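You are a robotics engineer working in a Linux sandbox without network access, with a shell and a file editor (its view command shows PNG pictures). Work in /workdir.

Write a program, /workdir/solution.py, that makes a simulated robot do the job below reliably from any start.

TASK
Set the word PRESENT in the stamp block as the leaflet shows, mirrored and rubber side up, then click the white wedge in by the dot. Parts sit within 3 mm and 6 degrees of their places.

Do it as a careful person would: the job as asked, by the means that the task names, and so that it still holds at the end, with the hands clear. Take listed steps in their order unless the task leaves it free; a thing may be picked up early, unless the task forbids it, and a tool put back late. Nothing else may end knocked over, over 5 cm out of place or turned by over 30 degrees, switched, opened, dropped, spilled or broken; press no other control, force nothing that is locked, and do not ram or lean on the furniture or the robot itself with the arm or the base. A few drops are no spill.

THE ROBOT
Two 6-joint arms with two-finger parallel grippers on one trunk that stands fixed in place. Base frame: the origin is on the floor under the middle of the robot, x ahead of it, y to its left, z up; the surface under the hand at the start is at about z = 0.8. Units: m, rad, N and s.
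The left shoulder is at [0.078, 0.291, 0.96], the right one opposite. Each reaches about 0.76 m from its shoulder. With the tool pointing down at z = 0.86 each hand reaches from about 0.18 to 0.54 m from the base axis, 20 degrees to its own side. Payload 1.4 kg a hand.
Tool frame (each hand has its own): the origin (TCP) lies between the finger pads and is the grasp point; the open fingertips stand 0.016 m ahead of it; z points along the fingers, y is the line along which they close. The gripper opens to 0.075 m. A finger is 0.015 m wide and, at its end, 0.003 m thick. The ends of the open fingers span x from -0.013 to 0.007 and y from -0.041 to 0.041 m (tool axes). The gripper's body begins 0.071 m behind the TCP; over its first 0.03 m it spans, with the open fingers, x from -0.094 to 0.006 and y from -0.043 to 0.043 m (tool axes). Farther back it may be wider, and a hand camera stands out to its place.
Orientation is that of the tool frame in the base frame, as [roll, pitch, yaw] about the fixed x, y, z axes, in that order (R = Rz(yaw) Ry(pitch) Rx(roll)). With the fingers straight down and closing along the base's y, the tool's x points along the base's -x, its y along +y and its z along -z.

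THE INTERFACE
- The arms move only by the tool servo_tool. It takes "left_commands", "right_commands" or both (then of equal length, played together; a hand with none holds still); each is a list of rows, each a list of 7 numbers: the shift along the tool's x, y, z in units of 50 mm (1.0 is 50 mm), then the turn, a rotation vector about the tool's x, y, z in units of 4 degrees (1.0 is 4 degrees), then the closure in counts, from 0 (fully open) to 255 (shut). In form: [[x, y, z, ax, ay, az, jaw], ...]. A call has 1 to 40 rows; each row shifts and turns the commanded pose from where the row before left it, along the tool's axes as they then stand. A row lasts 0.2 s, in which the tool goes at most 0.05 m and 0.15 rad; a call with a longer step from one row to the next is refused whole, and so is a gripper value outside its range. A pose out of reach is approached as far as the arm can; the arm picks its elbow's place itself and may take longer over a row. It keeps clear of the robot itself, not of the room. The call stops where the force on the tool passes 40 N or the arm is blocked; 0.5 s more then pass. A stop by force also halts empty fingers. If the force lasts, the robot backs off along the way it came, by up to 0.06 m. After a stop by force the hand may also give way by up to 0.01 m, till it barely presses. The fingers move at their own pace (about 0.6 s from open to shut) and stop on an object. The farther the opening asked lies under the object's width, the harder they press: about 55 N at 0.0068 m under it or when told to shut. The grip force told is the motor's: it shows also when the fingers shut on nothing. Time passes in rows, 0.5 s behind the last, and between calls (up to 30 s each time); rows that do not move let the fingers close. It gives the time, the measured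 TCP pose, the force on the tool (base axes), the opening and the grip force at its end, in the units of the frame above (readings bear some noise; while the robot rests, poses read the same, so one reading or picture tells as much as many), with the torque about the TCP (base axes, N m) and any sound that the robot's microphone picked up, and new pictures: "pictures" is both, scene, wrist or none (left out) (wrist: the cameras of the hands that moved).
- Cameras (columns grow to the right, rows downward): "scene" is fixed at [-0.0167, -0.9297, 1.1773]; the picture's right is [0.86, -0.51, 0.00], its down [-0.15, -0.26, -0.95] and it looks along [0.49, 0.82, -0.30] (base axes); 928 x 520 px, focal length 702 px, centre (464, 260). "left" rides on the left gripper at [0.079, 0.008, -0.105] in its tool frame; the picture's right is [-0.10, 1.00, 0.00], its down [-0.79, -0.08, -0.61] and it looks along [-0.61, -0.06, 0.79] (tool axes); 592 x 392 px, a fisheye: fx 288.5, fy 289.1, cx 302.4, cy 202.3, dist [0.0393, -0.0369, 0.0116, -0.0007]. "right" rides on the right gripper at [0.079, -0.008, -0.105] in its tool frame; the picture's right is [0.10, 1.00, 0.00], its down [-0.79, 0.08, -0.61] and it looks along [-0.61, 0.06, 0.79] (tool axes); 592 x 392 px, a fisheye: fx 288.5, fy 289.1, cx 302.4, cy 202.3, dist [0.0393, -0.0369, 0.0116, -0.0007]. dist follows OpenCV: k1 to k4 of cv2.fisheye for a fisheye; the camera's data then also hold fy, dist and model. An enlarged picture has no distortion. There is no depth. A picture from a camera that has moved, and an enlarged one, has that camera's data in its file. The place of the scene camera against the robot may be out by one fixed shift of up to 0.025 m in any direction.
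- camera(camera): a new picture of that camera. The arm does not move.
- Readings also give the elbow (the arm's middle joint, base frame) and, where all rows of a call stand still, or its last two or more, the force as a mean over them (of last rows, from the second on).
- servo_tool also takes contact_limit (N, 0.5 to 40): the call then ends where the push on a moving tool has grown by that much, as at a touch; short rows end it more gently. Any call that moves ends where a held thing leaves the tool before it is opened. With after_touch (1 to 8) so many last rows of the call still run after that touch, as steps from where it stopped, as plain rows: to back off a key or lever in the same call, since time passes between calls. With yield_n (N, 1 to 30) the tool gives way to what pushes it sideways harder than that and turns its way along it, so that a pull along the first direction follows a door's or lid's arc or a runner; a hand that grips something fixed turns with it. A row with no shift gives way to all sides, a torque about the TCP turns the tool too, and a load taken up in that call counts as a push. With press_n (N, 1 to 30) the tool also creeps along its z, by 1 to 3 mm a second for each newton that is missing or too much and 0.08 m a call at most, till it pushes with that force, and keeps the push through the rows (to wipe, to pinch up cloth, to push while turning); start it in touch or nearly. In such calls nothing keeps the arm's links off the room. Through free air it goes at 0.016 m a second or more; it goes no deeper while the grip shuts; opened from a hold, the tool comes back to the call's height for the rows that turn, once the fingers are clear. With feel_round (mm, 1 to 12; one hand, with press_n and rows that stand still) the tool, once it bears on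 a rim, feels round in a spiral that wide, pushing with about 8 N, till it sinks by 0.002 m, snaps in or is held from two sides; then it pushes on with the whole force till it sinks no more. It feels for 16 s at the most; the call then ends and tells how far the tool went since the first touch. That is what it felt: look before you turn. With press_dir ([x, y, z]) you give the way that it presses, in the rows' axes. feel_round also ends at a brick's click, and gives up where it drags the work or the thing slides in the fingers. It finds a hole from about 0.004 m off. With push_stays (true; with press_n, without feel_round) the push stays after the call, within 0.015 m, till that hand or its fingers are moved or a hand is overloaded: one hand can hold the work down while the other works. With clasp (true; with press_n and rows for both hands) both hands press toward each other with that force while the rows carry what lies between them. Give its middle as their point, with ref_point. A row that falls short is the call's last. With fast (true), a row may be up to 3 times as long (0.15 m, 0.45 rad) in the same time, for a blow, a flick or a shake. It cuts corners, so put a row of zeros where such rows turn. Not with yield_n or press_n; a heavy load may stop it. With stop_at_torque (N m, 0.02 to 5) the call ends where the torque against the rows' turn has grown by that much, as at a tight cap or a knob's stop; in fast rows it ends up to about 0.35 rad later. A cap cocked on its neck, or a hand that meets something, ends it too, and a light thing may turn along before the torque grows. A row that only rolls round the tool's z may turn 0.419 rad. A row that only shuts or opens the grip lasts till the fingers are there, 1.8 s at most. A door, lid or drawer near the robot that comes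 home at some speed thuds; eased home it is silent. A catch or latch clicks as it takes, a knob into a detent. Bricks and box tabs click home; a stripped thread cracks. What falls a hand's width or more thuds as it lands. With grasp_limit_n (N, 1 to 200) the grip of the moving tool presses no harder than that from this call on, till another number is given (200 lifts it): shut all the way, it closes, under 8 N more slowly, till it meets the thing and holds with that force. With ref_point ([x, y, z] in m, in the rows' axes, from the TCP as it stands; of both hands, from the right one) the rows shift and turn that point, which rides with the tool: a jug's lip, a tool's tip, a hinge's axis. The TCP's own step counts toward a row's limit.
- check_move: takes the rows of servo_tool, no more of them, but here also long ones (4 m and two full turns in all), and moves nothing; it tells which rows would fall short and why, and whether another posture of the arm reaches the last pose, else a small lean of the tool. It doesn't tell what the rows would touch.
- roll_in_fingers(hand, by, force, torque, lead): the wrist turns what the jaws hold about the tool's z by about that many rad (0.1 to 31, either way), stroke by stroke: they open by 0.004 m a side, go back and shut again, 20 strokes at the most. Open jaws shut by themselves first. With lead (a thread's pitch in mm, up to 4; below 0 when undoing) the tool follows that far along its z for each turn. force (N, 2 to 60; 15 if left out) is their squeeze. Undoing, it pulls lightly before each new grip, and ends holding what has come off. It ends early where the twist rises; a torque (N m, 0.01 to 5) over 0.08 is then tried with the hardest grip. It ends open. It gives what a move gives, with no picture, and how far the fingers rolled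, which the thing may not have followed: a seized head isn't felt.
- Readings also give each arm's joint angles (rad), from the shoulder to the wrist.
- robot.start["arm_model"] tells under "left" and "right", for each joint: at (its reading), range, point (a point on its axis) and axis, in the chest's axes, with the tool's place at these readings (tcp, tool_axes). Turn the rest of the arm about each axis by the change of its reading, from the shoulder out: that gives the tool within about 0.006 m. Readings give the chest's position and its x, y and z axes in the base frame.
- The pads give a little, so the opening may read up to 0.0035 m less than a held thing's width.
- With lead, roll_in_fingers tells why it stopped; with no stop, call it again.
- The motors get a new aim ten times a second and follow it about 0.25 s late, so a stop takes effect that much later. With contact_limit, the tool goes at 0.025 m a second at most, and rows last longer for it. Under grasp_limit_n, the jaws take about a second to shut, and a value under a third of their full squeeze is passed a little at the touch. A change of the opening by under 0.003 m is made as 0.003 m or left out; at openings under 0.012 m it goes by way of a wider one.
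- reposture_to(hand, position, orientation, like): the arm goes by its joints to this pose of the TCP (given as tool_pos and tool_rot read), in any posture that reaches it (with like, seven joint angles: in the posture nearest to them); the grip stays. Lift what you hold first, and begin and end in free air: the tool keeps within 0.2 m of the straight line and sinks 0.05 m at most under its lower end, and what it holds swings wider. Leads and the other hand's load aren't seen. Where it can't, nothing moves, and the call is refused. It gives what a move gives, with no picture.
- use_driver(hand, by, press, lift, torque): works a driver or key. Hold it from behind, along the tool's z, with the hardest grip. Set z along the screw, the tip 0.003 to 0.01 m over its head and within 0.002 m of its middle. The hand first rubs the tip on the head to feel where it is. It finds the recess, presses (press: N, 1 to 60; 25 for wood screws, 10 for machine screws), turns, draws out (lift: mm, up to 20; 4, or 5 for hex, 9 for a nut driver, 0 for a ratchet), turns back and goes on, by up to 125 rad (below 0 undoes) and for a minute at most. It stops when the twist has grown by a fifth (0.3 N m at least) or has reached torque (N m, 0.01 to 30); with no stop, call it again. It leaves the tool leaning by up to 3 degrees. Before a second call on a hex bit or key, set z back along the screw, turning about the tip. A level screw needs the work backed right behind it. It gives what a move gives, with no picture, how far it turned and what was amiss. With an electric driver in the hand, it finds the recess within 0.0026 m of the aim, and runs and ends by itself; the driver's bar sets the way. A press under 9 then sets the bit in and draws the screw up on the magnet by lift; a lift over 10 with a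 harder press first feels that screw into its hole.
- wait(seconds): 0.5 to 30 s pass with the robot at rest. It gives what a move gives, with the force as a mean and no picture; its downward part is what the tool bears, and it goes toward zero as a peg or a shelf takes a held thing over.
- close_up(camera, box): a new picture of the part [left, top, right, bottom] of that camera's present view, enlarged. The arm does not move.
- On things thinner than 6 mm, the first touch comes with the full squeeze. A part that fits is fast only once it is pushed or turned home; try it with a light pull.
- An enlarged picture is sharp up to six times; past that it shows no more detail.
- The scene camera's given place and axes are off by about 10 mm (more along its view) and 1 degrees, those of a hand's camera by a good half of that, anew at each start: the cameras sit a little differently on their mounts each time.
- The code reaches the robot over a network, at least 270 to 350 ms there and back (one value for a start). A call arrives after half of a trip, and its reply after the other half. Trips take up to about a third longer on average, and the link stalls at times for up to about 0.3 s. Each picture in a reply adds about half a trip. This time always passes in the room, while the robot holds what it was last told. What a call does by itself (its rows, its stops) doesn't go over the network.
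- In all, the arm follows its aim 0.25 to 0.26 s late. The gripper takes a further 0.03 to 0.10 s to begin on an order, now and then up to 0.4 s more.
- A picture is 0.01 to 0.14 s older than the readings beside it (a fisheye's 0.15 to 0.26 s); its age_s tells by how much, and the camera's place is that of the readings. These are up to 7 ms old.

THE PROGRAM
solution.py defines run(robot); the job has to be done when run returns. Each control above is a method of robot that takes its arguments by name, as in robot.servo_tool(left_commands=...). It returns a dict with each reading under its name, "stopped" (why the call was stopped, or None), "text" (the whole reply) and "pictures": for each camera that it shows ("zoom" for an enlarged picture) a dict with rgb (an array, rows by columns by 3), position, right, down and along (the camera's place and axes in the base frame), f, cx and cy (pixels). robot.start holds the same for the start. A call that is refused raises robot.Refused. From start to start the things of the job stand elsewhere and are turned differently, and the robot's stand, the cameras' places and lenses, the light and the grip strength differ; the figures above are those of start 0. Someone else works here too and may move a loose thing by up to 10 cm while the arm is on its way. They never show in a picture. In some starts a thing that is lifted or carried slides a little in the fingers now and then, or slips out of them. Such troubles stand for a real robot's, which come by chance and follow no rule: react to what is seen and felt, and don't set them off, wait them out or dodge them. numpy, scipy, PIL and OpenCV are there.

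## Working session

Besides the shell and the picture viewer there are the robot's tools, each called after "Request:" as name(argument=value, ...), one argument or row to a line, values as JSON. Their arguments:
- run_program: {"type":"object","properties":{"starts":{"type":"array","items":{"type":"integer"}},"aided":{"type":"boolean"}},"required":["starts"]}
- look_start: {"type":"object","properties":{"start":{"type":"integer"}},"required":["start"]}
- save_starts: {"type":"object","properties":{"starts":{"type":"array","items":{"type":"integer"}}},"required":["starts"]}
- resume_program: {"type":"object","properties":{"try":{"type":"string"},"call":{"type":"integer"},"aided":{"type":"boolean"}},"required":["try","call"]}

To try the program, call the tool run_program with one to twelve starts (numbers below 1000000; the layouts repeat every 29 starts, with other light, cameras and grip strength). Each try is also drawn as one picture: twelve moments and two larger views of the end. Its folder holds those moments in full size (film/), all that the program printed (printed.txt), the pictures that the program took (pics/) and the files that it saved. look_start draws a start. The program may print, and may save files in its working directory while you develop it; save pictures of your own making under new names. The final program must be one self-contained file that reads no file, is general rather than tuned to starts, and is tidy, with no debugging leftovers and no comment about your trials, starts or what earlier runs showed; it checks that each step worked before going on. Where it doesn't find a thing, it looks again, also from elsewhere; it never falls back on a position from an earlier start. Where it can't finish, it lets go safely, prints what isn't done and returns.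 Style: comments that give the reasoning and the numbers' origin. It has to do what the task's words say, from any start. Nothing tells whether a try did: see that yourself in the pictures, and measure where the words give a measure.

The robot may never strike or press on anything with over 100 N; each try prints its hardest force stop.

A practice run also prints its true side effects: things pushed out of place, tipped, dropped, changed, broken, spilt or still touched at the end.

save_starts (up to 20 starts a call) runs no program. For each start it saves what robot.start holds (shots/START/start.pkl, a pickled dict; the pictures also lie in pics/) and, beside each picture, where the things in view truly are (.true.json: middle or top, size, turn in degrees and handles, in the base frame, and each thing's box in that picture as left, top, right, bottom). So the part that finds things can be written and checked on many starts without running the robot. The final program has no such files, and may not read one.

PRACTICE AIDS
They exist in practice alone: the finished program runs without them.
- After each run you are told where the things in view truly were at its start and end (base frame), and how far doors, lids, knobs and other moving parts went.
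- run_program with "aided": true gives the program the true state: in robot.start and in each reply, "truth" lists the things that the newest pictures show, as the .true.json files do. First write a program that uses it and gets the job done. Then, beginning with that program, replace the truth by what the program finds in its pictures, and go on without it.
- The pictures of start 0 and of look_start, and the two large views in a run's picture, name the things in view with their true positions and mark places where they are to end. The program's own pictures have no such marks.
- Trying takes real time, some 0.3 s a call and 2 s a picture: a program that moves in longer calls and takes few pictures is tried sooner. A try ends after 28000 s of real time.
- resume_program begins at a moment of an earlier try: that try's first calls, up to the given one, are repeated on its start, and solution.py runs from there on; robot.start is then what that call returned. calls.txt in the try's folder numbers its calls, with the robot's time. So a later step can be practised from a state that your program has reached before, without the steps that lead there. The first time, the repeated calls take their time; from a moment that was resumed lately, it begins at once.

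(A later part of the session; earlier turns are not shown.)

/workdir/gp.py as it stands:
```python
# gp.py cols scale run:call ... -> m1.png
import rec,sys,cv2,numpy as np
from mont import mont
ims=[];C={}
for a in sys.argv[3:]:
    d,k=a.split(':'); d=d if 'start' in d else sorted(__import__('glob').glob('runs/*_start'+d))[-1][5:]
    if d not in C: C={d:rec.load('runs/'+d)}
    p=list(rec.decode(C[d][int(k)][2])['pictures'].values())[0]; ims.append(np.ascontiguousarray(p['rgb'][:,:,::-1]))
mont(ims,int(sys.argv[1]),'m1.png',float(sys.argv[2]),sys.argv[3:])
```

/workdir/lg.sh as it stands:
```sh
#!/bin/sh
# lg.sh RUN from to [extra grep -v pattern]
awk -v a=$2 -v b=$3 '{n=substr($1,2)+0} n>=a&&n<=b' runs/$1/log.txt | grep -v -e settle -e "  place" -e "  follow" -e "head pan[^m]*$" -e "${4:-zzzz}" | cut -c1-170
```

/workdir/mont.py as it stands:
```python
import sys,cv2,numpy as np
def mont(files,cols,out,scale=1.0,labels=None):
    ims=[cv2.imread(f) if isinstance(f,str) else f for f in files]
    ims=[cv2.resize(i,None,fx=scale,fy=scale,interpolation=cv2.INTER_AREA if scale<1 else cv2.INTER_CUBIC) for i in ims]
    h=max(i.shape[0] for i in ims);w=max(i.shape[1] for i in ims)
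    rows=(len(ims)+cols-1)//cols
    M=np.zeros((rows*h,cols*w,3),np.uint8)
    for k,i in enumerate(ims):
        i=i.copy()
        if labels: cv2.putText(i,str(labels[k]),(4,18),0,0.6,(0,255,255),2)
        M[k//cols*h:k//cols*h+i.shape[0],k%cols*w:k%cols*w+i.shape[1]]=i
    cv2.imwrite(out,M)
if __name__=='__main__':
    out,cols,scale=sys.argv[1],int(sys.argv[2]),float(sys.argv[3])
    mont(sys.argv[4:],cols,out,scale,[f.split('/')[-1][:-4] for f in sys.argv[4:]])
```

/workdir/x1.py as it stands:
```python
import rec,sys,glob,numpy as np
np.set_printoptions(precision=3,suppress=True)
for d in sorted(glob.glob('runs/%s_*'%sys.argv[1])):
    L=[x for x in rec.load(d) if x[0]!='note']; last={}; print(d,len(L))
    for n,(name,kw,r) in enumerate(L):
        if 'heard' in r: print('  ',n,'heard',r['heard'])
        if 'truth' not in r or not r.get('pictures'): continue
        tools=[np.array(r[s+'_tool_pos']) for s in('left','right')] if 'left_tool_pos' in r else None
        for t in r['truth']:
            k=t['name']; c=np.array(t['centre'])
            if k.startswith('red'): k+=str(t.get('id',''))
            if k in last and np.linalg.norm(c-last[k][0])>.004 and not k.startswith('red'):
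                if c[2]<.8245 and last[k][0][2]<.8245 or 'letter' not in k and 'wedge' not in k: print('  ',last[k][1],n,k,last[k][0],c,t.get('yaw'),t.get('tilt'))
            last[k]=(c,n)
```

Request:
run_program(
  starts=[0,1,2,3,7,8,12,14,18,20,21,25],
  aided=true,
)

```text
start 0: the program ran to its end; ended at 1073 s after 632 calls; force stops 0; side effects: none; picture: runs/011_start0/film.png
truly, at the start (base frame, m): orange letter stamp middle [0.482, -0.13, 0.821], turned 176.0 degrees; blue letter stamp middle [0.534, -0.205, 0.816], turned 43.0 degrees; red letter stamp middle [0.408, -0.021, 0.821], turned 11.0 degrees; green letter stamp middle [0.41, -0.218, 0.811], turned 17.0 degrees; red letter stamp middle [0.563, 0.217, 0.821], turned 88.0 degrees; yellow letter stamp middle [0.422, 0.089, 0.821], turned -71.0 degrees; teal letter stamp middle [0.47, 0.175, 0.821], turned -97.0 degrees; locking wedge middle [0.549, -0.081, 0.816], turned -162.0 degrees; stamp leaflet middle [0.479, -0.461, 0.933], turned -98.0 degrees; purple letter stamp middle [0.415, 0.23, 0.821], turned -78.0 degrees; pink letter stamp middle [0.413, 0.04, 0.821], turned -95.0 degrees; type board middle [0.475, 0.04, 0.808], turned -90.0 degrees; stamp block middle [0.505, 0.04, 0.821], turned -90.0 degrees; round brush middle [0.44, -0.735, 0.804], turned 95.0 degrees; gesso jar lid middle [0.638, 0.252, 0.807], turned -90.0 degrees; gesso jar middle [0.688, 0.172, 0.843], turned -90.0 degrees
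truly, at the end (base frame, m): orange letter stamp middle [0.504, 0.1, 0.835], turned -90.0 degrees; blue letter stamp middle [0.505, 0.081, 0.835], turned 90.0 degrees; red letter stamp middle [0.505, 0.062, 0.835], turned -90.0 degrees; green letter stamp middle [0.505, 0.046, 0.835], turned -90.0 degrees; red letter stamp middle [0.505, 0.031, 0.835], turned -90.0 degrees; yellow letter stamp middle [0.505, 0.013, 0.835], turned -90.0 degrees; teal letter stamp middle [0.505, -0.009, 0.835], turned -91.0 degrees; locking wedge middle [0.549, -0.081, 0.816], turned -162.0 degrees; purple letter stamp middle [0.415, 0.23, 0.821], turned -78.0 degrees; stamp leaflet middle [0.479, -0.461, 0.933], turned -98.0 degrees; pink letter stamp middle [0.413, 0.04, 0.821], turned -95.0 degrees; type board middle [0.475, 0.04, 0.808], turned -90.0 degrees; stamp block middle [0.505, 0.04, 0.821], turned -90.0 degrees
truly, parts that move: journal cover turns from 0 (shut) to 180 (open) degrees: 180 at the start, 180 to 180 on the way, 180 at the end
[632 1073]   follow [  6. -33.  40. -24.  -4.   6.] [ -3. -31.  51. -31.  -1.  -4.] True True
real 1978 s, cpu 204 s, 370 MB

start 1: the program ran to its end; ended at 1307 s after 682 calls; force stops 0; side effects: none; picture: runs/011_start1/film.png
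truly, at the start (base frame, m): orange letter stamp middle [0.451, -0.181, 0.821], turned -172.0 degrees; blue letter stamp middle [0.578, -0.277, 0.821], turned -116.0 degrees; red letter stamp middle [0.385, -0.104, 0.821], turned -167.0 degrees; green letter stamp middle [0.35, -0.328, 0.812], turned 126.0 degrees; red letter stamp middle [0.507, 0.122, 0.821], turned -78.0 degrees; yellow letter stamp middle [0.435, -0.005, 0.821], turned 60.0 degrees; teal letter stamp middle [0.455, 0.038, 0.821], turned -82.0 degrees; locking wedge middle [0.597, -0.205, 0.81], turned -2.0 degrees; purple letter stamp middle [0.415, 0.13, 0.821], turned -78.0 degrees; stamp leaflet middle [0.484, -0.567, 0.933], turned -92.0 degrees; pink letter stamp middle [0.413, -0.06, 0.821], turned -95.0 degrees; type board middle [0.475, -0.06, 0.808], turned -90.0 degrees; stamp block middle [0.505, -0.06, 0.821], turned -90.0 degrees; gesso jar lid middle [0.638, 0.152, 0.807], turned -90.0 degrees
truly, at the end (base frame, m): orange letter stamp middle [0.505, -0.001, 0.835], turned -90.0 degrees; blue letter stamp middle [0.578, -0.277, 0.821], turned -116.0 degrees; red letter stamp middle [0.385, -0.104, 0.821], turned -167.0 degrees; green letter stamp middle [0.35, -0.328, 0.812], turned 126.0 degrees; red letter stamp middle [0.507, 0.122, 0.821], turned -78.0 degrees; yellow letter stamp middle [0.435, -0.005, 0.821], turned 60.0 degrees; teal letter stamp middle [0.455, 0.038, 0.821], turned -82.0 degrees; locking wedge middle [0.597, -0.205, 0.81], turned -2.0 degrees; purple letter stamp middle [0.415, 0.13, 0.821], turned -78.0 degrees; stamp leaflet middle [0.484, -0.567, 0.933], turned -92.0 degrees; pink letter stamp middle [0.413, -0.06, 0.821], turned -95.0 degrees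; type board middle [0.475, -0.06, 0.808], turned -90.0 degrees; stamp block middle [0.505, -0.059, 0.821], turned -90.0 degrees
n follow
    self.send([*commands[1:-1], *self.between(*commands[-2:], 0.008), commands[-1]])
    ~~~~~~~~~^^^^^^^^^^^^^^^^^^^^^^^^^^^^^^^^^^^^^^^^^^^^^^^^^^^^^^^^^^^^^^^^^^^^^^^
  File "solution.py", line 1151, in send
    self.read(self.robot.servo_tool(**{f"{self.side}_commands": self.rows(batch)}, **options))
              ~~~~~~~~~~~~~~~~~~~~~^^^^^^^^^^^^^^^^^^^^^^^^^^^^^^^^^^^^^^^^^^^^^^^^^^^^^^^^^^
  File "/workdir/rec.py", line 31, in g
    if NOW[1]>LIMIT[0]: raise RuntimeError('dev time limit')
                        ^^^^^^^^^^^^^^^^^^^^^^^^^^^^^^^^^^^^
RuntimeError: dev time limit

RuntimeError: dev time limit
real 2291 s, cpu 292 s, 371 MB

start 2: the program ran to its end; ended at 1167 s after 721 calls; force stops 0; side effects: none; picture: runs/011_start2/film.png
truly, at the start (base frame, m): orange letter stamp middle [0.468, -0.229, 0.821], turned -62.0 degrees; blue letter stamp middle [0.46, -0.318, 0.811], turned -10.0 degrees; red letter stamp middle [0.423, -0.094, 0.821], turned -72.0 degrees; green letter stamp middle [0.378, -0.303, 0.812], turned -28.0 degrees; red letter stamp middle [0.488, 0.14, 0.821], turned -19.0 degrees; yellow letter stamp middle [0.431, -0.014, 0.821], turned -49.0 degrees; teal letter stamp middle [0.452, 0.075, 0.821], turned 31.0 degrees; locking wedge middle [0.589, -0.206, 0.813], turned -2.0 degrees; pink letter stamp middle [0.413, -0.06, 0.821], turned -95.0 degrees; purple letter stamp middle [0.415, 0.13, 0.821], turned -78.0 degrees; type board middle [0.475, -0.06, 0.808], turned -90.0 degrees; stamp block middle [0.505, -0.06, 0.821], turned -90.0 degrees; gesso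 jar lid middle [0.638, 0.152, 0.807], turned -90.0 degrees
truly, at the end (base frame, m): orange letter stamp middle [0.506, 0.0, 0.835], turned -90.0 degrees; blue letter stamp middle [0.506, -0.019, 0.835], turned 90.0 degrees; red letter stamp middle [0.506, -0.069, 0.835], turned -90.0 degrees; green letter stamp middle [0.506, -0.053, 0.835], turned -90.0 degrees; red letter stamp middle [0.506, -0.038, 0.835], turned -90.0 degrees; yellow letter stamp middle [0.506, -0.086, 0.835], turned -90.0 degrees; teal letter stamp middle [0.506, -0.104, 0.835], turned -90.0 degrees; locking wedge middle [0.506, -0.121, 0.833], turned -89.0 degrees; purple letter stamp middle [0.415, 0.13, 0.821], turned -78.0 degrees; stamp leaflet middle [0.5, -0.55, 0.933], turned -89.0 degrees; pink letter stamp middle [0.413, -0.06, 0.821], turned -95.0 degrees; type board middle [0.475, -0.06, 0.808], turned -90.0 degrees; stamp block middle [0.506, -0.059, 0.821], turned -90.0 degrees
truly, parts that move: journal cover turns from 0 (shut) to 180 (open) degrees: 180 at the start, 180 to 180 on the way, 180 at the end
[721 1166]   follow [ 3. -4. -2. -1.  0.  9.] [ 2.  1. -5.  2.  0.  5.] True True
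real 2180 s, cpu 168 s, 371 MB

start 3: the program ran to its end; ended at 1108 s after 639 calls; force stops 0; side effects: none; picture: runs/011_start3/film.png
truly, at the start (base frame, m): orange letter stamp middle [0.448, -0.053, 0.821], turned -70.0 degrees; blue letter stamp middle [0.523, -0.121, 0.821], turned 159.0 degrees; red letter stamp middle [0.342, 0.044, 0.811], turned 105.0 degrees; green letter stamp middle [0.386, -0.163, 0.807], turned -44.0 degrees; red letter stamp middle [0.508, 0.317, 0.821], turned -169.0 degrees; yellow letter stamp middle [0.41, 0.203, 0.821], turned 20.0 degrees; teal letter stamp middle [0.506, 0.231, 0.821], turned -12.0 degrees; locking wedge middle [0.561, -0.001, 0.816], turned -63.0 degrees; stamp leaflet middle [0.431, -0.406, 0.933], turned -90.0 degrees; purple letter stamp middle [0.415, 0.28, 0.821], turned -78.0 degrees; pink letter stamp middle [0.413, 0.09, 0.821], turned -95.0 degrees; type board middle [0.475, 0.09, 0.808], turned -90.0 degrees; stamp block middle [0.505, 0.09, 0.821], turned -90.0 degrees; felt pen middle [0.659, -0.173, 0.806], turned -6.0 degrees; crumpled paper towel middle [0.683, -0.409, 0.818], its own corners [[0.664, -0.377, 0.804], [0.655, -0.425, 0.809], [0.72, -0.419, 0.804], [0.723, -0.389, 0.824]], 41% lying open; felt pen cap middle [0.666, -0.12, 0.806], turned -6.0 degrees
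truly, at the end (base frame, m): orange letter stamp middle [0.504, 0.15, 0.835], turned -90.0 degrees; blue letter stamp middle [0.504, 0.131, 0.835], turned 90.0 degrees; red letter stamp middle [0.504, 0.081, 0.835], turned -90.0 degrees; green letter stamp middle [0.504, 0.097, 0.835], turned -90.0 degrees; red letter stamp middle [0.505, 0.112, 0.835], turned -90.0 degrees; yellow letter stamp middle [0.504, 0.064, 0.835], turned -90.0 degrees; teal letter stamp middle [0.504, 0.045, 0.835], turned -90.0 degrees; locking wedge middle [0.561, -0.001, 0.816], turned -62.0 degrees; stamp leaflet middle [0.431, -0.406, 0.933], turned -90.0 degrees; purple letter stamp middle [0.415, 0.28, 0.821], turned -78.0 degrees; pink letter stamp middle [0.413, 0.09, 0.821], turned -95.0 degrees; type board middle [0.475, 0.09, 0.808], turned -90.0 degrees; stamp block middle [0.505, 0.091, 0.821], turned -90.0 degrees
[639 1107]   follow [ 3. -8. -2.  2. -0.  3.] [  1.  -7.  10. -12.  -1.   1.] True True
real 2032 s, cpu 229 s, 371 MB

start 7: the program ran to its end; ended at 1035 s after 605 calls; force stops 0; side effects: none; picture: runs/011_start7/film.png
truly, at the start (base frame, m): orange letter stamp middle [0.497, -0.273, 0.821], turned -112.0 degrees; blue letter stamp middle [0.532, -0.362, 0.81], turned -102.0 degrees; red letter stamp middle [0.456, -0.158, 0.821], turned -51.0 degrees; green letter stamp middle [0.393, -0.319, 0.811], turned -78.0 degrees; red letter stamp middle [0.543, 0.135, 0.812], turned -16.0 degrees; yellow letter stamp middle [0.432, -0.016, 0.821], turned -171.0 degrees; teal letter stamp middle [0.505, 0.023, 0.821], turned 72.0 degrees; locking wedge middle [0.644, -0.26, 0.809], turned 12.0 degrees; stamp leaflet middle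 [0.512, -0.629, 0.933], turned -90.0 degrees; purple letter stamp middle [0.465, 0.08, 0.821], turned -78.0 degrees
truly, at the end (base frame, m): orange letter stamp middle [0.555, -0.05, 0.835], turned -90.0 degrees; blue letter stamp middle [0.555, -0.069, 0.835], turned -90.0 degrees; red letter stamp middle [0.555, -0.088, 0.835], turned -90.0 degrees; green letter stamp middle [0.555, -0.103, 0.835], turned -90.0 degrees; red letter stamp middle [0.555, -0.119, 0.835], turned -90.0 degrees; yellow letter stamp middle [0.555, -0.137, 0.835], turned -91.0 degrees; teal letter stamp middle [0.555, -0.155, 0.835], turned -91.0 degrees; locking wedge middle [0.644, -0.26, 0.809], turned 11.0 degrees; pink letter stamp middle [0.463, -0.11, 0.821], turned -95.0 degrees; purple letter stamp middle [0.465, 0.08, 0.821], turned -78.0 degrees; type board middle [0.525, -0.11, 0.808], turned -90.0 degrees; stamp leaflet middle [0.512, -0.629, 0.933], turned -90.0 degrees; stamp block middle [0.555, -0.11, 0.821], turned -90.0 degrees
[605 1035]   follow [  5.  18. -55.  33.  -3.  11.] [  1.  33. -70.  36.  -1.  -7.] True True
real 1931 s, cpu 206 s, 371 MB

start 8: the program ran to its end; ended at 595 s after 369 calls; force stops 0; side effects: none; picture: runs/011_start8/film.png
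truly, at the start (base frame, m): orange letter stamp middle [0.43, -0.134, 0.821], turned 126.0 degrees; blue letter stamp middle [0.489, -0.228, 0.821], turned -143.0 degrees; red letter stamp middle [0.321, -0.091, 0.821], turned 102.0 degrees; green letter stamp middle [0.316, -0.261, 0.807], turned 18.0 degrees; red letter stamp middle [0.476, 0.201, 0.821], turned -21.0 degrees; yellow letter stamp middle [0.34, 0.047, 0.821], turned 71.0 degrees; teal letter stamp middle [0.386, 0.073, 0.821], turned -115.0 degrees; locking wedge middle [0.539, -0.124, 0.812], turned -14.0 degrees; purple letter stamp middle [0.365, 0.18, 0.821], turned -78.0 degrees; pink letter stamp middle [0.363, -0.01, 0.821], turned -95.0 degrees; type board middle [0.425, -0.01, 0.808], turned -90.0 degrees; stamp block middle [0.455, -0.01, 0.821], turned -90.0 degrees; gesso jar lid middle [0.588, 0.202, 0.807], turned -90.0 degrees; gesso jar middle [0.638, 0.122, 0.843], turned -90.0 degrees; spare spray head middle [0.665, 0.22, 0.808], turned -94.0 degrees; pen cap middle [0.677, 0.189, 0.807], turned 92.0 degrees
truly, at the end (base frame, m): orange letter stamp middle [0.455, 0.05, 0.835], turned -90.0 degrees; blue letter stamp middle [0.456, 0.031, 0.835], turned -90.0 degrees; red letter stamp middle [0.455, -0.019, 0.835], turned -90.0 degrees; green letter stamp middle [0.455, -0.003, 0.835], turned -90.0 degrees; red letter stamp middle [0.456, 0.012, 0.835], turned -90.0 degrees; yellow letter stamp middle [0.456, -0.036, 0.835], turned -90.0 degrees; teal letter stamp middle [0.455, -0.054, 0.835], turned -90.0 degrees; locking wedge middle [0.455, -0.071, 0.833], turned 89.0 degrees; purple letter stamp middle [0.365, 0.18, 0.821], turned -78.0 degrees; stamp leaflet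 middle [0.464, -0.519, 0.933], turned -90.0 degrees; pink letter stamp middle [0.363, -0.01, 0.821], turned -95.0 degrees; type board middle [0.425, -0.01, 0.808], turned -90.0 degrees; felt pen middle [0.609, -0.273, 0.806], turned -6.0 degrees; gesso jar lid middle [0.588, 0.202, 0.807], turned -90.0 degrees; stamp block middle [0.455, -0.009, 0.821], turned -90.0 degrees
truly, parts that move: journal cover turns from 0 (shut) to 180 (open) degrees: 180 at the start, 180 to 180 on the way, 180 at the end
[369 595]   follow [ -1. -11.   1.   3.   1.   6.] [ 0. -4.  2. -1. -0.  2.] True True
real 1212 s, cpu 98 s, 371 MB

start 12: the program ran to its end; ended at 1301 s after 682 calls; force stops 0; side effects: none; picture: runs/011_start12/film.png
truly, at the start (base frame, m): orange letter stamp middle [0.452, -0.054, 0.821], turned 179.0 degrees; blue letter stamp middle [0.512, -0.083, 0.821], turned -124.0 degrees; red letter stamp middle [0.375, 0.022, 0.821], turned -11.0 degrees; green letter stamp middle [0.344, -0.154, 0.812], turned -98.0 degrees; red letter stamp middle [0.487, 0.233, 0.821], turned -73.0 degrees; yellow letter stamp middle [0.292, 0.163, 0.809], turned -15.0 degrees; teal letter stamp middle [0.393, 0.215, 0.821], turned -159.0 degrees; locking wedge middle [0.518, -0.024, 0.816], turned -38.0 degrees; stamp leaflet middle [0.427, -0.404, 0.933], turned -97.0 degrees; purple letter stamp middle [0.365, 0.28, 0.821], turned -78.0 degrees; pink letter stamp middle [0.363, 0.09, 0.821], turned -95.0 degrees; type board middle [0.425, 0.09, 0.808], turned -90.0 degrees; stamp block middle [0.455, 0.09, 0.821], turned -90.0 degrees; felt pen middle [0.609, -0.173, 0.806], turned -6.0 degrees; crumpled paper towel middle [0.633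, -0.409, 0.818], its own corners [[0.614, -0.377, 0.804], [0.605, -0.425, 0.809], [0.67, -0.419, 0.804], [0.673, -0.389, 0.824]], 41% lying open; gesso jar lid middle [0.588, 0.302, 0.807], turned -90.0 degrees
truly, at the end (base frame, m): orange letter stamp middle [0.455, 0.15, 0.835], turned -90.0 degrees; blue letter stamp middle [0.455, 0.131, 0.835], turned -90.0 degrees; red letter stamp middle [0.455, 0.112, 0.835], turned -90.0 degrees; green letter stamp middle [0.454, 0.097, 0.835], turned -90.0 degrees; red letter stamp middle [0.455, 0.081, 0.835], turned -90.0 degrees; yellow letter stamp middle [0.455, 0.064, 0.835], turned -90.0 degrees; teal letter stamp middle [0.455, 0.044, 0.835], turned -90.0 degrees; locking wedge middle [0.518, -0.024, 0.816], turned -38.0 degrees; gesso jar lid middle [0.588, 0.302, 0.807], turned -90.0 degrees; gesso jar middle [0.638, 0.222, 0.843], turned -90.0 degrees; spare spray head middle [0.665, 0.32, 0.808], turned -94.0 degrees; pen cap middle [0.677, 0.289, 0.807], turned 92.0 degrees; purple letter stamp middle [0.365, 0.28, 0.821], turned -78.0 degrees; butterfly tissue middle [0.675, 0.376, 0.801], its own corners [[0.579, 0.446, 0.8], [0.674, 0.252, 0.8], [0.755, 0.3, 0.806], [0.758, 0.446, 0.8]], 100% lying open; ink pen middle [0.739, 0.292, 0.805], turned 92.0 degrees; stamp block middle [0.455, 0.091, 0.821], turned -90.0 degrees
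n follow
    self.send([*commands[1:-1], *self.between(*commands[-2:], 0.008), commands[-1]])
    ~~~~~~~~~^^^^^^^^^^^^^^^^^^^^^^^^^^^^^^^^^^^^^^^^^^^^^^^^^^^^^^^^^^^^^^^^^^^^^^^
  File "solution.py", line 1151, in send
    self.read(self.robot.servo_tool(**{f"{self.side}_commands": self.rows(batch)}, **options))
              ~~~~~~~~~~~~~~~~~~~~~^^^^^^^^^^^^^^^^^^^^^^^^^^^^^^^^^^^^^^^^^^^^^^^^^^^^^^^^^^
  File "/workdir/rec.py", line 31, in g
    if NOW[1]>LIMIT[0]: raise RuntimeError('dev time limit')
                        ^^^^^^^^^^^^^^^^^^^^^^^^^^^^^^^^^^^^
RuntimeError: dev time limit

RuntimeError: dev time limit
real 2254 s, cpu 270 s, 389 MB

start 14: the program ran to its end; ended at 761 s after 457 calls; force stops 0; side effects: none; picture: runs/011_start14/film.png
truly, at the start (base frame, m): orange letter stamp middle [0.391, -0.051, 0.821], turned -50.0 degrees; blue letter stamp middle [0.519, -0.114, 0.821], turned 78.0 degrees; red letter stamp middle [0.337, 0.062, 0.821], turned -90.0 degrees; green letter stamp middle [0.365, -0.1, 0.821], turned -100.0 degrees; red letter stamp middle [0.494, 0.335, 0.812], turned 119.0 degrees; yellow letter stamp middle [0.336, 0.18, 0.821], turned -64.0 degrees; teal letter stamp middle [0.392, 0.242, 0.821], turned 8.0 degrees; locking wedge middle [0.436, -0.036, 0.816], turned 104.0 degrees; stamp leaflet middle [0.458, -0.378, 0.933], turned -89.0 degrees; purple letter stamp middle [0.365, 0.28, 0.821], turned -78.0 degrees; pink letter stamp middle [0.363, 0.09, 0.821], turned -95.0 degrees; type board middle [0.425, 0.09, 0.808], turned -90.0 degrees; stamp block middle [0.455, 0.09, 0.821], turned -90.0 degrees; felt pen middle [0.609, -0.173, 0.806], turned -6.0 degrees; crumpled paper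 towel middle [0.633, -0.409, 0.818], its own corners [[0.614, -0.377, 0.804], [0.605, -0.425, 0.809], [0.67, -0.419, 0.804], [0.673, -0.389, 0.824]], 41% lying open; gesso jar lid middle [0.588, 0.302, 0.807], turned -90.0 degrees
truly, at the end (base frame, m): orange letter stamp middle [0.456, 0.151, 0.835], turned -90.0 degrees; blue letter stamp middle [0.456, 0.131, 0.835], turned 90.0 degrees; red letter stamp middle [0.456, 0.113, 0.835], turned -90.0 degrees; green letter stamp middle [0.456, 0.097, 0.835], turned -90.0 degrees; red letter stamp middle [0.456, 0.082, 0.835], turned -90.0 degrees; yellow letter stamp middle [0.456, 0.064, 0.835], turned -90.0 degrees; teal letter stamp middle [0.456, 0.046, 0.835], turned -90.0 degrees; locking wedge middle [0.457, 0.03, 0.833], turned 93.0 degrees; purple letter stamp middle [0.366, 0.28, 0.821], turned -78.0 degrees; stamp leaflet middle [0.458, -0.378, 0.933], turned -89.0 degrees; pink letter stamp middle [0.364, 0.09, 0.821], turned -95.0 degrees; type board middle [0.426, 0.091, 0.808], turned -90.0 degrees; stamp block middle [0.457, 0.091, 0.821], turned -90.0 degrees; gesso jar lid middle [0.588, 0.302, 0.807], turned -90.0 degrees
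[457 761]   follow [-1.  2.  2. -0.  2. -7.] [-1. -4. -3. -2. -1. -2.] True True
real 1518 s, cpu 106 s, 371 MB

start 18: the program ran to its end; ended at 1309 s after 686 calls; force stops 0; side effects: none; picture: runs/011_start18/film.png
truly, at the start (base frame, m): orange letter stamp middle [0.487, -0.1, 0.821], turned 93.0 degrees; blue letter stamp middle [0.572, -0.172, 0.821], turned -84.0 degrees; red letter stamp middle [0.443, -0.038, 0.821], turned -20.0 degrees; green letter stamp middle [0.451, -0.18, 0.821], turned -146.0 degrees; red letter stamp middle [0.552, 0.23, 0.821], turned -160.0 degrees; yellow letter stamp middle [0.428, 0.113, 0.821], turned 151.0 degrees; teal letter stamp middle [0.493, 0.161, 0.821], turned 36.0 degrees; locking wedge middle [0.575, -0.059, 0.816], turned -15.0 degrees; stamp leaflet middle [0.493, -0.423, 0.933], turned -93.0 degrees; purple letter stamp middle [0.415, 0.23, 0.821], turned -78.0 degrees; pink letter stamp middle [0.413, 0.04, 0.821], turned -95.0 degrees; type board middle [0.475, 0.04, 0.808], turned -90.0 degrees; stamp block middle [0.505, 0.04, 0.821], turned -90.0 degrees; felt pen middle [0.659, -0.223, 0.806], turned -6.0 degrees; felt pen cap middle [0.666, -0.17, 0.806], turned -6.0 degrees; crumpled paper towel middle [0.683, -0.459, 0.818], its own corners [[0.664, -0.427, 0.804], [0.655, -0.475, 0.809], [0.72, -0.469, 0.804], [0.723, -0.439, 0.824]], 41% lying open
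truly, at the end (base frame, m): orange letter stamp middle [0.505, 0.1, 0.835], turned -90.0 degrees; blue letter stamp middle [0.504, 0.081, 0.835], turned -90.0 degrees; red letter stamp middle [0.504, 0.031, 0.835], turned -90.0 degrees; green letter stamp middle [0.505, 0.047, 0.835], turned -90.0 degrees; red letter stamp middle [0.504, 0.062, 0.835], turned -90.0 degrees; yellow letter stamp middle [0.504, 0.014, 0.835], turned -90.0 degrees; teal letter stamp middle [0.505, -0.007, 0.835], turned -89.0 degrees; locking wedge middle [0.575, -0.059, 0.816], turned -15.0 degrees; purple letter stamp middle [0.415, 0.23, 0.821], turned -78.0 degrees; stamp leaflet middle [0.493, -0.423, 0.933], turned -93.0 degrees; pink letter stamp middle [0.413, 0.04, 0.821], turned -95.0 degrees; type board middle [0.475, 0.04, 0.808], turned -90.0 degrees; stamp block middle [0.505, 0.041, 0.821], turned -90.0 degrees
n follow
    self.send([*commands[1:-1], *self.between(*commands[-2:], 0.008), commands[-1]])
    ~~~~~~~~~^^^^^^^^^^^^^^^^^^^^^^^^^^^^^^^^^^^^^^^^^^^^^^^^^^^^^^^^^^^^^^^^^^^^^^^
  File "solution.py", line 1151, in send
    self.read(self.robot.servo_tool(**{f"{self.side}_commands": self.rows(batch)}, **options))
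              ~~~~~~~~~~~~~~~~~~~~~^^^^^^^^^^^^^^^^^^^^^^^^^^^^^^^^^^^^^^^^^^^^^^^^^^^^^^^^^^
  File "/workdir/rec.py", line 31, in g
    if NOW[1]>LIMIT[0]: raise RuntimeError('dev time limit')
                        ^^^^^^^^^^^^^^^^^^^^^^^^^^^^^^^^^^^^
RuntimeError: dev time limit

RuntimeError: dev time limit
real 2439 s, cpu 340 s, 386 MB

start 20: the program ran to its end; ended at 1082 s after 614 calls; force stops 0; side effects: none; picture: runs/011_start20/film.png
truly, at the start (base frame, m): orange letter stamp middle [0.445, -0.183, 0.821], turned -27.0 degrees; blue letter stamp middle [0.54, -0.268, 0.811], turned 20.0 degrees; red letter stamp middle [0.328, -0.07, 0.821], turned 38.0 degrees; green letter stamp middle [0.381, -0.266, 0.807], turned -46.0 degrees; red letter stamp middle [0.498, 0.18, 0.821], turned -132.0 degrees; yellow letter stamp middle [0.395, 0.058, 0.821], turned 107.0 degrees; teal letter stamp middle [0.439, 0.125, 0.821], turned -127.0 degrees; locking wedge middle [0.506, -0.115, 0.816], turned -13.0 degrees; felt pen middle [0.609, -0.273, 0.806], turned -6.0 degrees; felt pen cap middle [0.616, -0.22, 0.806], turned -6.0 degrees; bottom masking tape strip middle [0.709, -0.283, 0.81], its own corners [[0.697, -0.191, 0.81], [0.699, -0.375, 0.81], [0.722, -0.375, 0.81], [0.719, -0.191, 0.81]], 100% lying open; purple letter stamp middle [0.365, 0.18, 0.821], turned -78.0 degrees; stamp leaflet middle [0.401, -0.523, 0.933], turned -93.0 degrees; pink letter stamp middle [0.363, -0.01, 0.821], turned -95.0 degrees; crumpled paper towel middle [0.633, -0.509, 0.818], its own corners [[0.614, -0.477, 0.804], [0.605, -0.525, 0.809], [0.67, -0.519, 0.804], [0.673, -0.489, 0.824]], 41% lying open; stamp block middle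 [0.455, -0.01, 0.821], turned -90.0 degrees
truly, at the end (base frame, m): orange letter stamp middle [0.455, 0.051, 0.835], turned -90.0 degrees; blue letter stamp middle [0.455, 0.031, 0.835], turned 90.0 degrees; red letter stamp middle [0.455, 0.013, 0.835], turned -90.0 degrees; green letter stamp middle [0.455, -0.003, 0.835], turned -90.0 degrees; red letter stamp middle [0.455, -0.018, 0.835], turned -90.0 degrees; yellow letter stamp middle [0.455, -0.036, 0.835], turned -90.0 degrees; teal letter stamp middle [0.455, -0.054, 0.835], turned -90.0 degrees; locking wedge middle [0.455, -0.07, 0.833], turned -91.0 degrees; purple letter stamp middle [0.365, 0.181, 0.821], turned -78.0 degrees; stamp leaflet middle [0.401, -0.523, 0.933], turned -93.0 degrees; pink letter stamp middle [0.363, -0.009, 0.821], turned -95.0 degrees; type board middle [0.425, -0.009, 0.808], turned -90.0 degrees; felt pen middle [0.609, -0.273, 0.806], turned -6.0 degrees; gesso jar lid middle [0.588, 0.202, 0.807], turned -90.0 degrees; stamp block middle [0.455, -0.009, 0.821], turned -90.0 degrees
[614 1082]   follow [ 1.  8.  1.  1. -7.  6.] [-2. -4.  2. -3. -2. -1.] True True
real 2007 s, cpu 155 s, 371 MB

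start 21: the program ran to its end; ended at 1003 s after 578 calls; force stops 0; side effects: none; picture: runs/011_start21/film.png
truly, at the start (base frame, m): orange letter stamp middle [0.382, -0.089, 0.821], turned -169.0 degrees; blue letter stamp middle [0.504, -0.214, 0.821], turned 119.0 degrees; red letter stamp middle [0.299, -0.05, 0.808], turned -170.0 degrees; green letter stamp middle [0.344, -0.215, 0.821], turned -2.0 degrees; red letter stamp middle [0.459, 0.218, 0.821], turned -64.0 degrees; yellow letter stamp middle [0.339, 0.08, 0.821], turned -141.0 degrees; teal letter stamp middle [0.419, 0.114, 0.821], turned -26.0 degrees; locking wedge middle [0.538, -0.139, 0.812], turned 6.0 degrees; felt pen middle [0.609, -0.273, 0.806], turned -6.0 degrees; felt pen cap middle [0.616, -0.22, 0.806], turned -6.0 degrees; purple letter stamp middle [0.365, 0.18, 0.821], turned -78.0 degrees; bottom masking tape strip middle [0.709, -0.283, 0.81], its own corners [[0.697, -0.191, 0.81], [0.699, -0.375, 0.81], [0.722, -0.375, 0.81], [0.719, -0.191, 0.81]], 100% lying open; stamp leaflet middle [0.402, -0.501, 0.933], turned -81.0 degrees; crumpled paper towel middle [0.633, -0.509, 0.818], its own corners [[0.614, -0.477, 0.804], [0.605, -0.525, 0.809], [0.67, -0.519, 0.804], [0.673, -0.489, 0.824]], 41% lying open; pink letter stamp middle [0.363, -0.01, 0.821], turned -95.0 degrees; stamp block middle [0.455, -0.01, 0.821], turned -90.0 degrees
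truly, at the end (base frame, m): orange letter stamp middle [0.454, 0.05, 0.835], turned -90.0 degrees; blue letter stamp middle [0.455, 0.031, 0.835], turned -90.0 degrees; red letter stamp middle [0.454, 0.012, 0.835], turned -90.0 degrees; green letter stamp middle [0.454, -0.003, 0.835], turned -90.0 degrees; red letter stamp middle [0.454, -0.019, 0.835], turned -90.0 degrees; yellow letter stamp middle [0.454, -0.036, 0.835], turned -90.0 degrees; teal letter stamp middle [0.454, -0.056, 0.835], turned -91.0 degrees; locking wedge middle [0.538, -0.139, 0.812], turned 6.0 degrees; stamp leaflet middle [0.402, -0.501, 0.933], turned -81.0 degrees; purple letter stamp middle [0.365, 0.18, 0.821], turned -78.0 degrees; pink letter stamp middle [0.363, -0.01, 0.821], turned -95.0 degrees; type board middle [0.425, -0.01, 0.808], turned -90.0 degrees; felt pen middle [0.609, -0.273, 0.806], turned -6.0 degrees; stamp block middle [0.455, -0.009, 0.821], turned -90.0 degrees; gesso jar lid middle [0.588, 0.202, 0.807], turned -90.0 degrees
[578 1002]   follow [ -3. -11.   9.  -7.  -5.   5.] [ -0. -10.   7.  -1.  -1.   1.] True True
real 1894 s, cpu 200 s, 370 MB

start 25: the program ran to its end; ended at 885 s after 553 calls; force stops 0; side effects: none; picture: runs/011_start25/film.png
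truly, at the start (base frame, m): orange letter stamp middle [0.484, -0.229, 0.821], turned -135.0 degrees; blue letter stamp middle [0.545, -0.311, 0.81], turned 100.0 degrees; red letter stamp middle [0.421, -0.167, 0.821], turned -69.0 degrees; green letter stamp middle [0.402, -0.278, 0.821], turned 29.0 degrees; red letter stamp middle [0.536, 0.092, 0.821], turned 147.0 degrees; yellow letter stamp middle [0.373, 0.018, 0.821], turned -149.0 degrees; teal letter stamp middle [0.47, 0.075, 0.821], turned -97.0 degrees; locking wedge middle [0.51, -0.184, 0.816], turned -166.0 degrees; stamp leaflet middle [0.492, -0.54, 0.933], turned -88.0 degrees; purple letter stamp middle [0.415, 0.13, 0.821], turned -78.0 degrees; gesso jar lid middle [0.638, 0.152, 0.807], turned -90.0 degrees; pink letter stamp middle [0.413, -0.06, 0.821], turned -95.0 degrees
truly, at the end (base frame, m): orange letter stamp middle [0.506, 0.0, 0.835], turned -90.0 degrees; blue letter stamp middle [0.506, -0.019, 0.835], turned 90.0 degrees; red letter stamp middle [0.506, -0.038, 0.835], turned -90.0 degrees; green letter stamp middle [0.505, -0.053, 0.835], turned -90.0 degrees; red letter stamp middle [0.505, -0.069, 0.835], turned -90.0 degrees; yellow letter stamp middle [0.506, -0.086, 0.835], turned -90.0 degrees; teal letter stamp middle [0.506, -0.105, 0.835], turned -90.0 degrees; locking wedge middle [0.506, -0.121, 0.833], turned -90.0 degrees; purple letter stamp middle [0.415, 0.13, 0.821], turned -78.0 degrees; stamp leaflet middle [0.492, -0.54, 0.933], turned -88.0 degrees; pink letter stamp middle [0.413, -0.06, 0.821], turned -95.0 degrees; type board middle [0.475, -0.06, 0.808], turned -90.0 degrees; stamp block middle [0.506, -0.059, 0.821], turned -90.0 degrees
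[553 885]   follow [ -6.  -0. -10.   5.   2.  -9.] [ -3.   4. -10.  -0.   1.  -6.] True True
real 1793 s, cpu 131 s, 371 MB
```

```bash
cd /workdir; for s in 0 1 2 3 7 8 12 14 18 20 21 25; do echo "== $s"; grep -h -e SETBACK -e RECOVER -e "Not done" -e "PRESENT" -e "stays" runs/011_start$s/log.txt | sed 's/^\[\([0-9]*\) [0-9]*\]/\1/' | awk '{n=$1; $1=""; if($0==p){c=c","n}else{if(p!="")print c":"p; p=$0;c=n}} END{print c":"p}' | cut -c1-200; done; python3 x1.py 011 2>&1 | tail -40
```

```text
== 0
85: SETBACK the right arm has no free way
88,91,93: RECOVER the right arm has no free way
406,411,416,421,426,431,436,441,446,451,456,461,466,471,473,478,483,488,493,498,503,508,513,518,523,528,536,544,549,551,562,567,572,577,582,587,592,597,602,607,612,617,622,627,629: SETBACK no grasp re
Not: done: no grasp reaches the wedge. Not in place: wedge.
== 1
158,257,357,456,555,654: SETBACK the N was not found
== 2
680: SETBACK it did not come out right
PRESENT: is set, and the wedge has clicked in.
== 3
408,413,418,423,428,433,438,443,451,456,461,466,471,476,478,482,487,492,500,505,510,515,520,525,530,535,540,548,553,555,560,565,570,575,580,585,590,598,603,608,613,625,631,635,637: SETBACK no grasp re
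Not: done: no grasp reaches the wedge. Not in place: wedge.
== 7
391,396,401,406,411,416,421,426,431,436,441,446,451,456,458,463,468,473,478,483,488,493,498,503,508,513,518,523,528,530,535,540,545,550,555,560,565,570,575,580,585,590,595,600,602: SETBACK no grasp re
Not: done: no grasp reaches the wedge. Not in place: wedge.
== 8
PRESENT: is set, and the wedge has clicked in.
== 12
388,393,398,403,414,422,433,438,446,454,462,467,472,477,479,490,498,503,511,519,524,529,534,545,552,557,568,576: SETBACK no grasp reaches the wedge
623,625: SETBACK the wedge could not be made out
635,646: SETBACK no grasp reaches the wedge
== 14
63: SETBACK the right arm has no free way
66: RECOVER the right arm has no free way
186: SETBACK the E is not as it was
359: SETBACK the wedge has slid too far in the fingers
PRESENT: is set, and the wedge has clicked in.
== 18
370,375,380: SETBACK no grasp reaches the wedge
389: SETBACK the wedge is not as it was
395,406,414,419,424,432,441,445,454,465,466,473,478,491: SETBACK no grasp reaches the wedge
535,582: SETBACK the wedge could not be made out
590,615,634: SETBACK no grasp reaches the wedge
== 20
100: SETBACK the N is not as it was
516: SETBACK the wedge has slid too far in the fingers
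PRESENT: is set, and the wedge has clicked in.
== 21
357,362,367,375,380,385,390,395,400,408,413,418,423,428,430,434,439,443,448,453,458,463,468,473,478,483,488,493,498,500,505,510,518,523,528,533,538,543,548,553,558,563,568,573,575: SETBACK no grasp re
Not: done: no grasp reaches the wedge. Not in place: wedge.
== 25
56: SETBACK the N is not as it was
441: SETBACK the wedge has slid too far in the fingers
PRESENT: is set, and the wedge has clicked in.
runs/011_start0 633
runs/011_start1 683
runs/011_start12 683
runs/011_start14 458
   451 heard snap
runs/011_start18 687
   170 173 green letter stamp [ 0.451 -0.18   0.821] [ 0.522 -0.124  0.821] -134.0 0
runs/011_start2 722
   715 heard snap
runs/011_start20 615
   96 99 blue letter stamp [ 0.345 -0.138  0.82 ] [ 0.437 -0.173  0.82 ] -143.0 90
   608 heard snap
runs/011_start21 579
runs/011_start25 554
   547 heard snap
runs/011_start3 640
runs/011_start7 606
   85 87 blue letter stamp [ 0.532 -0.362  0.81 ] [ 0.617 -0.373  0.81 ] -102.0 90
runs/011_start8 370
   363 heard snap
```

```bash
cd /workdir; ./lg.sh 011_start0 385 420; ./lg.sh 011_start3 395 415;  ./lg.sh 011_start7 375 400; ./lg.sh 011_start21 340 365; ./lg.sh 011_start12 375 396; ./lg.sh 011_start18 360 392
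```

```text
[387 621] seat P 0.82 rival 0.61 (0.6 -48.8 3.0) yaw -91 tilt 0 ERR [0.6 0.2 1. ] dyaw 0 ttilt 0 
[390 627] seat T 0.86 rival 0.71 (-0.3 59.8 2.9) yaw -90 tilt 0 ERR [ 0.7 -0.2  0.9] dyaw 0 ttilt 0 
[391 627] seat N 0.87 rival 0.60 (-0.0 40.3 2.9) yaw -90 tilt 0 ERR [-0.  -0.7  0.9] dyaw -180 ttilt 0 
[392 627] seat E 0.84 rival 0.71 (0.3 21.8 2.9) yaw -90 tilt 0 ERR [ 0.3 -0.2  0.9] dyaw -0 ttilt 0 
[393 627] seat S 0.70 rival 0.68 (0.3 6.3 3.0) yaw -90 tilt 0 ERR [0.3 0.3 1. ] dyaw -0 ttilt 0 
[394 627] seat E 0.77 rival 0.61 (-0.1 -9.0 2.9) yaw -90 tilt 0 ERR [-0.1  0.   0.9] dyaw -0 ttilt 0 
[395 627] seat R 0.78 rival 0.52 (0.1 -26.3 2.9) yaw -90 tilt 0 ERR [0.1 0.7 0.9] dyaw -0 ttilt 0 
[396 627] seat P 0.79 rival 0.71 (0.4 -48.3 2.9) yaw -90 tilt 0 ERR [0.4 0.7 0.9] dyaw 1 ttilt 0 
[400 647] inspect wedge right 0.77 rival 0.74 (43.6 -121.1 -15.3) yaw 34 tilt 94 ERR [-0.4 -0.1  1.7] dyaw -164 ttilt 90 
[403 654] inspect wedge right 0.76 rival 0.71 (43.7 -121.2 -16.8) yaw 123 tilt 90 ERR [-0.3 -0.2  0.2] dyaw -75 ttilt 90 
[406 659] inspect wedge right 0.71 rival 0.58 (42.9 -121.1 -16.1) yaw -140 tilt 90 ERR [-1.1 -0.1  0.9] dyaw 22 ttilt 90 
[406 659] SETBACK no grasp reaches the wedge
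[411 668] inspect wedge right 0.77 rival 0.63 (43.2 -120.7 -16.4) yaw -173 tilt 86 ERR [-0.8  0.3  0.6] dyaw -11 ttilt 90 
[411 668] SETBACK no grasp reaches the wedge
[416 677] inspect wedge right 0.75 rival 0.63 (43.2 -120.9 -16.4) yaw 178 tilt 86 ERR [-0.8  0.1  0.6] dyaw -20 ttilt 90 
[416 677] SETBACK no grasp reaches the wedge
[396 667] seat P 0.75 rival 0.67 (0.3 -45.2 3.1) yaw -90 tilt 0 ERR [1.3 0.8 1.1] dyaw -0 ttilt 0 
[399 672] seat T 0.88 rival 0.74 (-0.2 59.1 3.0) yaw -90 tilt 0 ERR [0.8 0.1 1. ] dyaw 0 ttilt 0 
[400 672] seat N 0.86 rival 0.77 (0.1 39.6 2.9) yaw -90 tilt 0 ERR [ 1.1 -0.4  0.9] dyaw 180 ttilt 0 
[401 672] seat E 0.88 rival 0.73 (0.4 20.9 2.9) yaw -90 tilt 0 ERR [ 0.4 -0.1  0.9] dyaw -0 ttilt 0 
[402 672] seat S 0.87 rival 0.85 (0.2 5.5 2.9) yaw -90 tilt 0 ERR [ 1.2 -0.5  0.9] dyaw -0 ttilt 0 
[403 672] seat E 0.85 rival 0.72 (0.4 -10.2 2.9) yaw -90 tilt 0 ERR [ 1.4 -0.2  0.9] dyaw -0 ttilt 0 
[404 672] seat R 0.91 rival 0.81 (0.1 -27.3 3.0) yaw -90 tilt 0 ERR [ 1.1 -0.3  1. ] dyaw -0 ttilt 0 
[405 672] seat P 0.80 rival 0.62 (0.4 -45.5 2.9) yaw -90 tilt 0 ERR [1.4 0.5 0.9] dyaw -0 ttilt 0 
[408 690] inspect wedge left 0.81 rival 0.72 (56.6 -90.8 -16.5) yaw 120 tilt 85 ERR [0.6 1.2 0.5] dyaw -178 ttilt 90 
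[408 690] SETBACK no grasp reaches the wedge
[413 698] inspect wedge left 0.78 rival 0.73 (56.1 -90.9 -16.8) yaw 108 tilt 90 ERR [0.1 1.1 0.2] dyaw 170 ttilt 90 
[413 698] SETBACK no grasp reaches the wedge
[375 609] seat R 0.84 rival 0.72 (0.4 -27.9 3.0) yaw -90 tilt 0 ERR [ 0.4 -0.9  1. ] dyaw 1 ttilt 0 
[376 609] seat P 0.80 rival 0.65 (0.5 -45.9 3.1) yaw -90 tilt 0 ERR [ 0.5 -0.9  1.1] dyaw 1 ttilt 0 
[379 621] inspect S right 0.79 rival 0.77 (0.4 3.3 3.5) yaw -90 tilt 15 ERR [ 0.4 -3.7  1.5] dyaw -0 ttilt 0 
[382 625] inspect S right 0.83 rival 0.75 (0.3 6.0 2.9) yaw -90 tilt 0 ERR [ 0.3 -1.   0.9] dyaw -0 ttilt 0 
[384 631]   paper [('0.65', array([  90., -150.])), ('0.65', array([  90., -150.])), ('0.57', array([111., -59.])), ('0.57', array([ 82., -24.]))]
[388 631]   adopt wedge 0.79 (90.7 -149.8 -23.0) yaw 12 tilt 58 ERR [1.7 0.2 1. ] dyaw 1 ttilt 56
[391 646] inspect wedge right 0.79 rival 0.73 (92.4 -148.5 -25.5) yaw -168 tilt 58 ERR [ 3.4  1.5 -1.5] dyaw -179 ttilt 56 
[391 646] SETBACK no grasp reaches the wedge
[396 655] inspect wedge right 0.79 rival 0.74 (91.6 -148.6 -25.0) yaw 12 tilt 58 ERR [ 2.6  1.4 -1. ] dyaw 1 ttilt 56 
[396 655] SETBACK no grasp reaches the wedge
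[341 569] seat T 0.82 rival 0.68 (-0.1 59.8 3.0) yaw -90 tilt 0 ERR [0.9 0.8 1. ] dyaw 0 ttilt 0 
[342 569] seat N 0.79 rival 0.59 (0.1 40.3 2.9) yaw -90 tilt 0 ERR [0.1 0.3 0.9] dyaw 0 ttilt 0 
[343 569] seat E 0.82 rival 0.69 (-0.1 21.6 2.8) yaw -90 tilt 0 ERR [0.9 0.6 0.8] dyaw -0 ttilt 0 
[344 569] seat S 0.73 rival 0.67 (-0.3 5.9 2.9) yaw -90 tilt 0 ERR [ 0.7 -0.1  0.9] dyaw -0 ttilt 0 
[345 569] seat E 0.82 rival 0.68 (-0.5 -9.6 2.8) yaw -90 tilt 0 ERR [0.5 0.4 0.8] dyaw -0 ttilt 0 
[346 569] seat R 0.77 rival 0.61 (-0.6 -27.0 2.8) yaw -90 tilt 0 ERR [ 0.4 -0.   0.8] dyaw -0 ttilt 0 
[347 569] seat P 0.81 rival 0.78 (-0.7 -46.8 2.8) yaw -90 tilt 0 ERR [0.3 0.2 0.8] dyaw 1 ttilt 0 
[350 590]   paper [('0.62', array([  84., -129.])), ('0.52', array([ 98., -70.])), ('0.52', array([  75., -272.])), ('0.51', array([  50., -259.]))]
[354 590]   adopt wedge 0.75 (81.7 -129.1 -19.2) yaw 6 tilt 90 ERR [-1.3  0.9  1.8] dyaw -0 ttilt 90
[357 604] inspect wedge right 0.75 rival 0.68 (83.0 -128.9 -20.0) yaw -175 tilt 90 ERR [-0.   1.1  1. ] dyaw 179 ttilt 90 
[357 604] SETBACK no grasp reaches the wedge
[362 613] inspect wedge right 0.75 rival 0.67 (83.1 -129.2 -19.7) yaw -175 tilt 90 ERR [0.1 0.8 1.3] dyaw 179 ttilt 90 
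[362 613] SETBACK no grasp reaches the wedge
[375 645] seat P 0.79 rival 0.69 (0.6 -46.6 3.0) yaw -90 tilt 0 ERR [0.6 0.4 1. ] dyaw -0 ttilt 0 
[378 650] seat T 0.92 rival 0.78 (0.3 59.1 3.0) yaw -90 tilt 0 ERR [0.3 0.1 1. ] dyaw -0 ttilt 0 
[379 650] seat N 0.87 rival 0.75 (0.4 39.6 2.8) yaw -90 tilt 0 ERR [ 0.4 -0.4  0.8] dyaw -0 ttilt 0 
[380 650] seat E 0.87 rival 0.74 (0.3 20.9 2.9) yaw -90 tilt 0 ERR [ 0.3 -0.1  0.9] dyaw -0 ttilt 0 
[381 650] seat S 0.86 rival 0.84 (0.1 5.5 3.0) yaw -90 tilt 0 ERR [ 1.1 -0.5  1. ] dyaw -0 ttilt 0 
[382 650] seat E 0.86 rival 0.74 (0.6 -10.1 2.9) yaw -91 tilt 0 ERR [ 0.6 -0.1  0.9] dyaw -1 ttilt 0 
[383 650] seat R 0.90 rival 0.60 (0.5 -27.5 3.0) yaw -90 tilt 0 ERR [ 0.5 -0.5  1. ] dyaw -0 ttilt 0 
[384 650] seat P 0.81 rival 0.66 (0.9 -47.1 2.9) yaw -90 tilt 0 ERR [ 0.9 -0.1  0.9] dyaw -0 ttilt 0 
[388 671] inspect wedge right 0.75 rival 0.64 (63.5 -114.5 -16.9) yaw 27 tilt 90 ERR [0.5 0.5 0.1] dyaw 65 ttilt 90 
[388 671] SETBACK no grasp reaches the wedge
[393 681] inspect wedge right 0.72 rival 0.61 (63.7 -114.3 -17.0) yaw -157 tilt 90 ERR [ 0.7  0.7 -0. ] dyaw -119 ttilt 90 
[393 681] SETBACK no grasp reaches the wedge
[360 577] seat P 0.82 rival 0.75 (-0.0 -47.4 2.9) yaw -89 tilt 0 ERR [-0.   0.6  0.9] dyaw -0 ttilt 0 
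[363 589] inspect R left 0.77 rival 0.68 (0.5 -27.2 2.8) yaw -90 tilt 0 ERR [ 1.5 -0.2  0.8] dyaw -0 ttilt 0 
[367 601] inspect wedge right 0.76 rival 0.73 (69.2 -98.2 -9.6) yaw 162 tilt 20 ERR [-0.8  1.8  7.4] dyaw 177 ttilt 90 
[370 607] inspect wedge right 0.75 rival 0.64 (70.7 -99.3 -16.5) yaw -170 tilt 90 ERR [0.7 0.7 0.5] dyaw -155 ttilt 90 
[370 607] SETBACK no grasp reaches the wedge
[375 617] inspect wedge right 0.68 rival 0.62 (70.6 -98.9 -16.8) yaw 161 tilt 90 ERR [0.6 1.1 0.2] dyaw 176 ttilt 90 
[375 617] SETBACK no grasp reaches the wedge
[380 626] inspect wedge right 0.76 rival 0.70 (76.5 -96.5 -11.4) yaw -14 tilt 93 ERR [6.5 3.5 5.6] dyaw 1 ttilt 90 
[380 626] SETBACK no grasp reaches the wedge
[385 634] inspect wedge right 0.77 rival 0.66 (78.6 -95.2 -8.1) yaw 180 tilt 93 ERR [8.6 4.8 8.9] dyaw -165 ttilt 90 
[385 634] plan wedge 4.41 left [0. 1. 0.] tilt 53 [-0.252 -0.619 30.   ]
[389 648] check wedge 0.48 4.9 (80.0 -92.8 -4.3) yaw -179 tilt 93 ERR [10.   7.2 12.7] dyaw -164 ttilt 90 
[389 648] SETBACK the wedge is not as it was
```

```bash
cd /workdir; python3 mont.py m1.png 6 1 runs/011_start0/dbg/04{00,03,06,11,16,21}.jpg runs/011_start3/dbg/04{08,13,18}.jpg runs/011_start7/dbg/0{391,396,401}.jpg runs/011_start21/dbg/03{57,62,67}.jpg runs/011_start12/dbg/03{88,93,98}.jpg runs/011_start18/dbg/03{67,70,75,80,85,89}.jpg; python3 gp.py 4 0.45 0:400 0:403 0:406 0:411 18:367 18:370 18:380 18:385; cp m1.png m2.png; python3 mont.py m1.png 6 1 runs/011_start0/dbg/04{00,03,06,11,16,21}.jpg runs/011_start3/dbg/04{08,13,18}.jpg runs/011_start7/dbg/0{391,396,401}.jpg runs/011_start21/dbg/03{57,62,67}.jpg runs/011_start12/dbg/03{88,93,98}.jpg runs/011_start18/dbg/03{67,70,75,80,85,89}.jpg
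```

```text
(no output)
```

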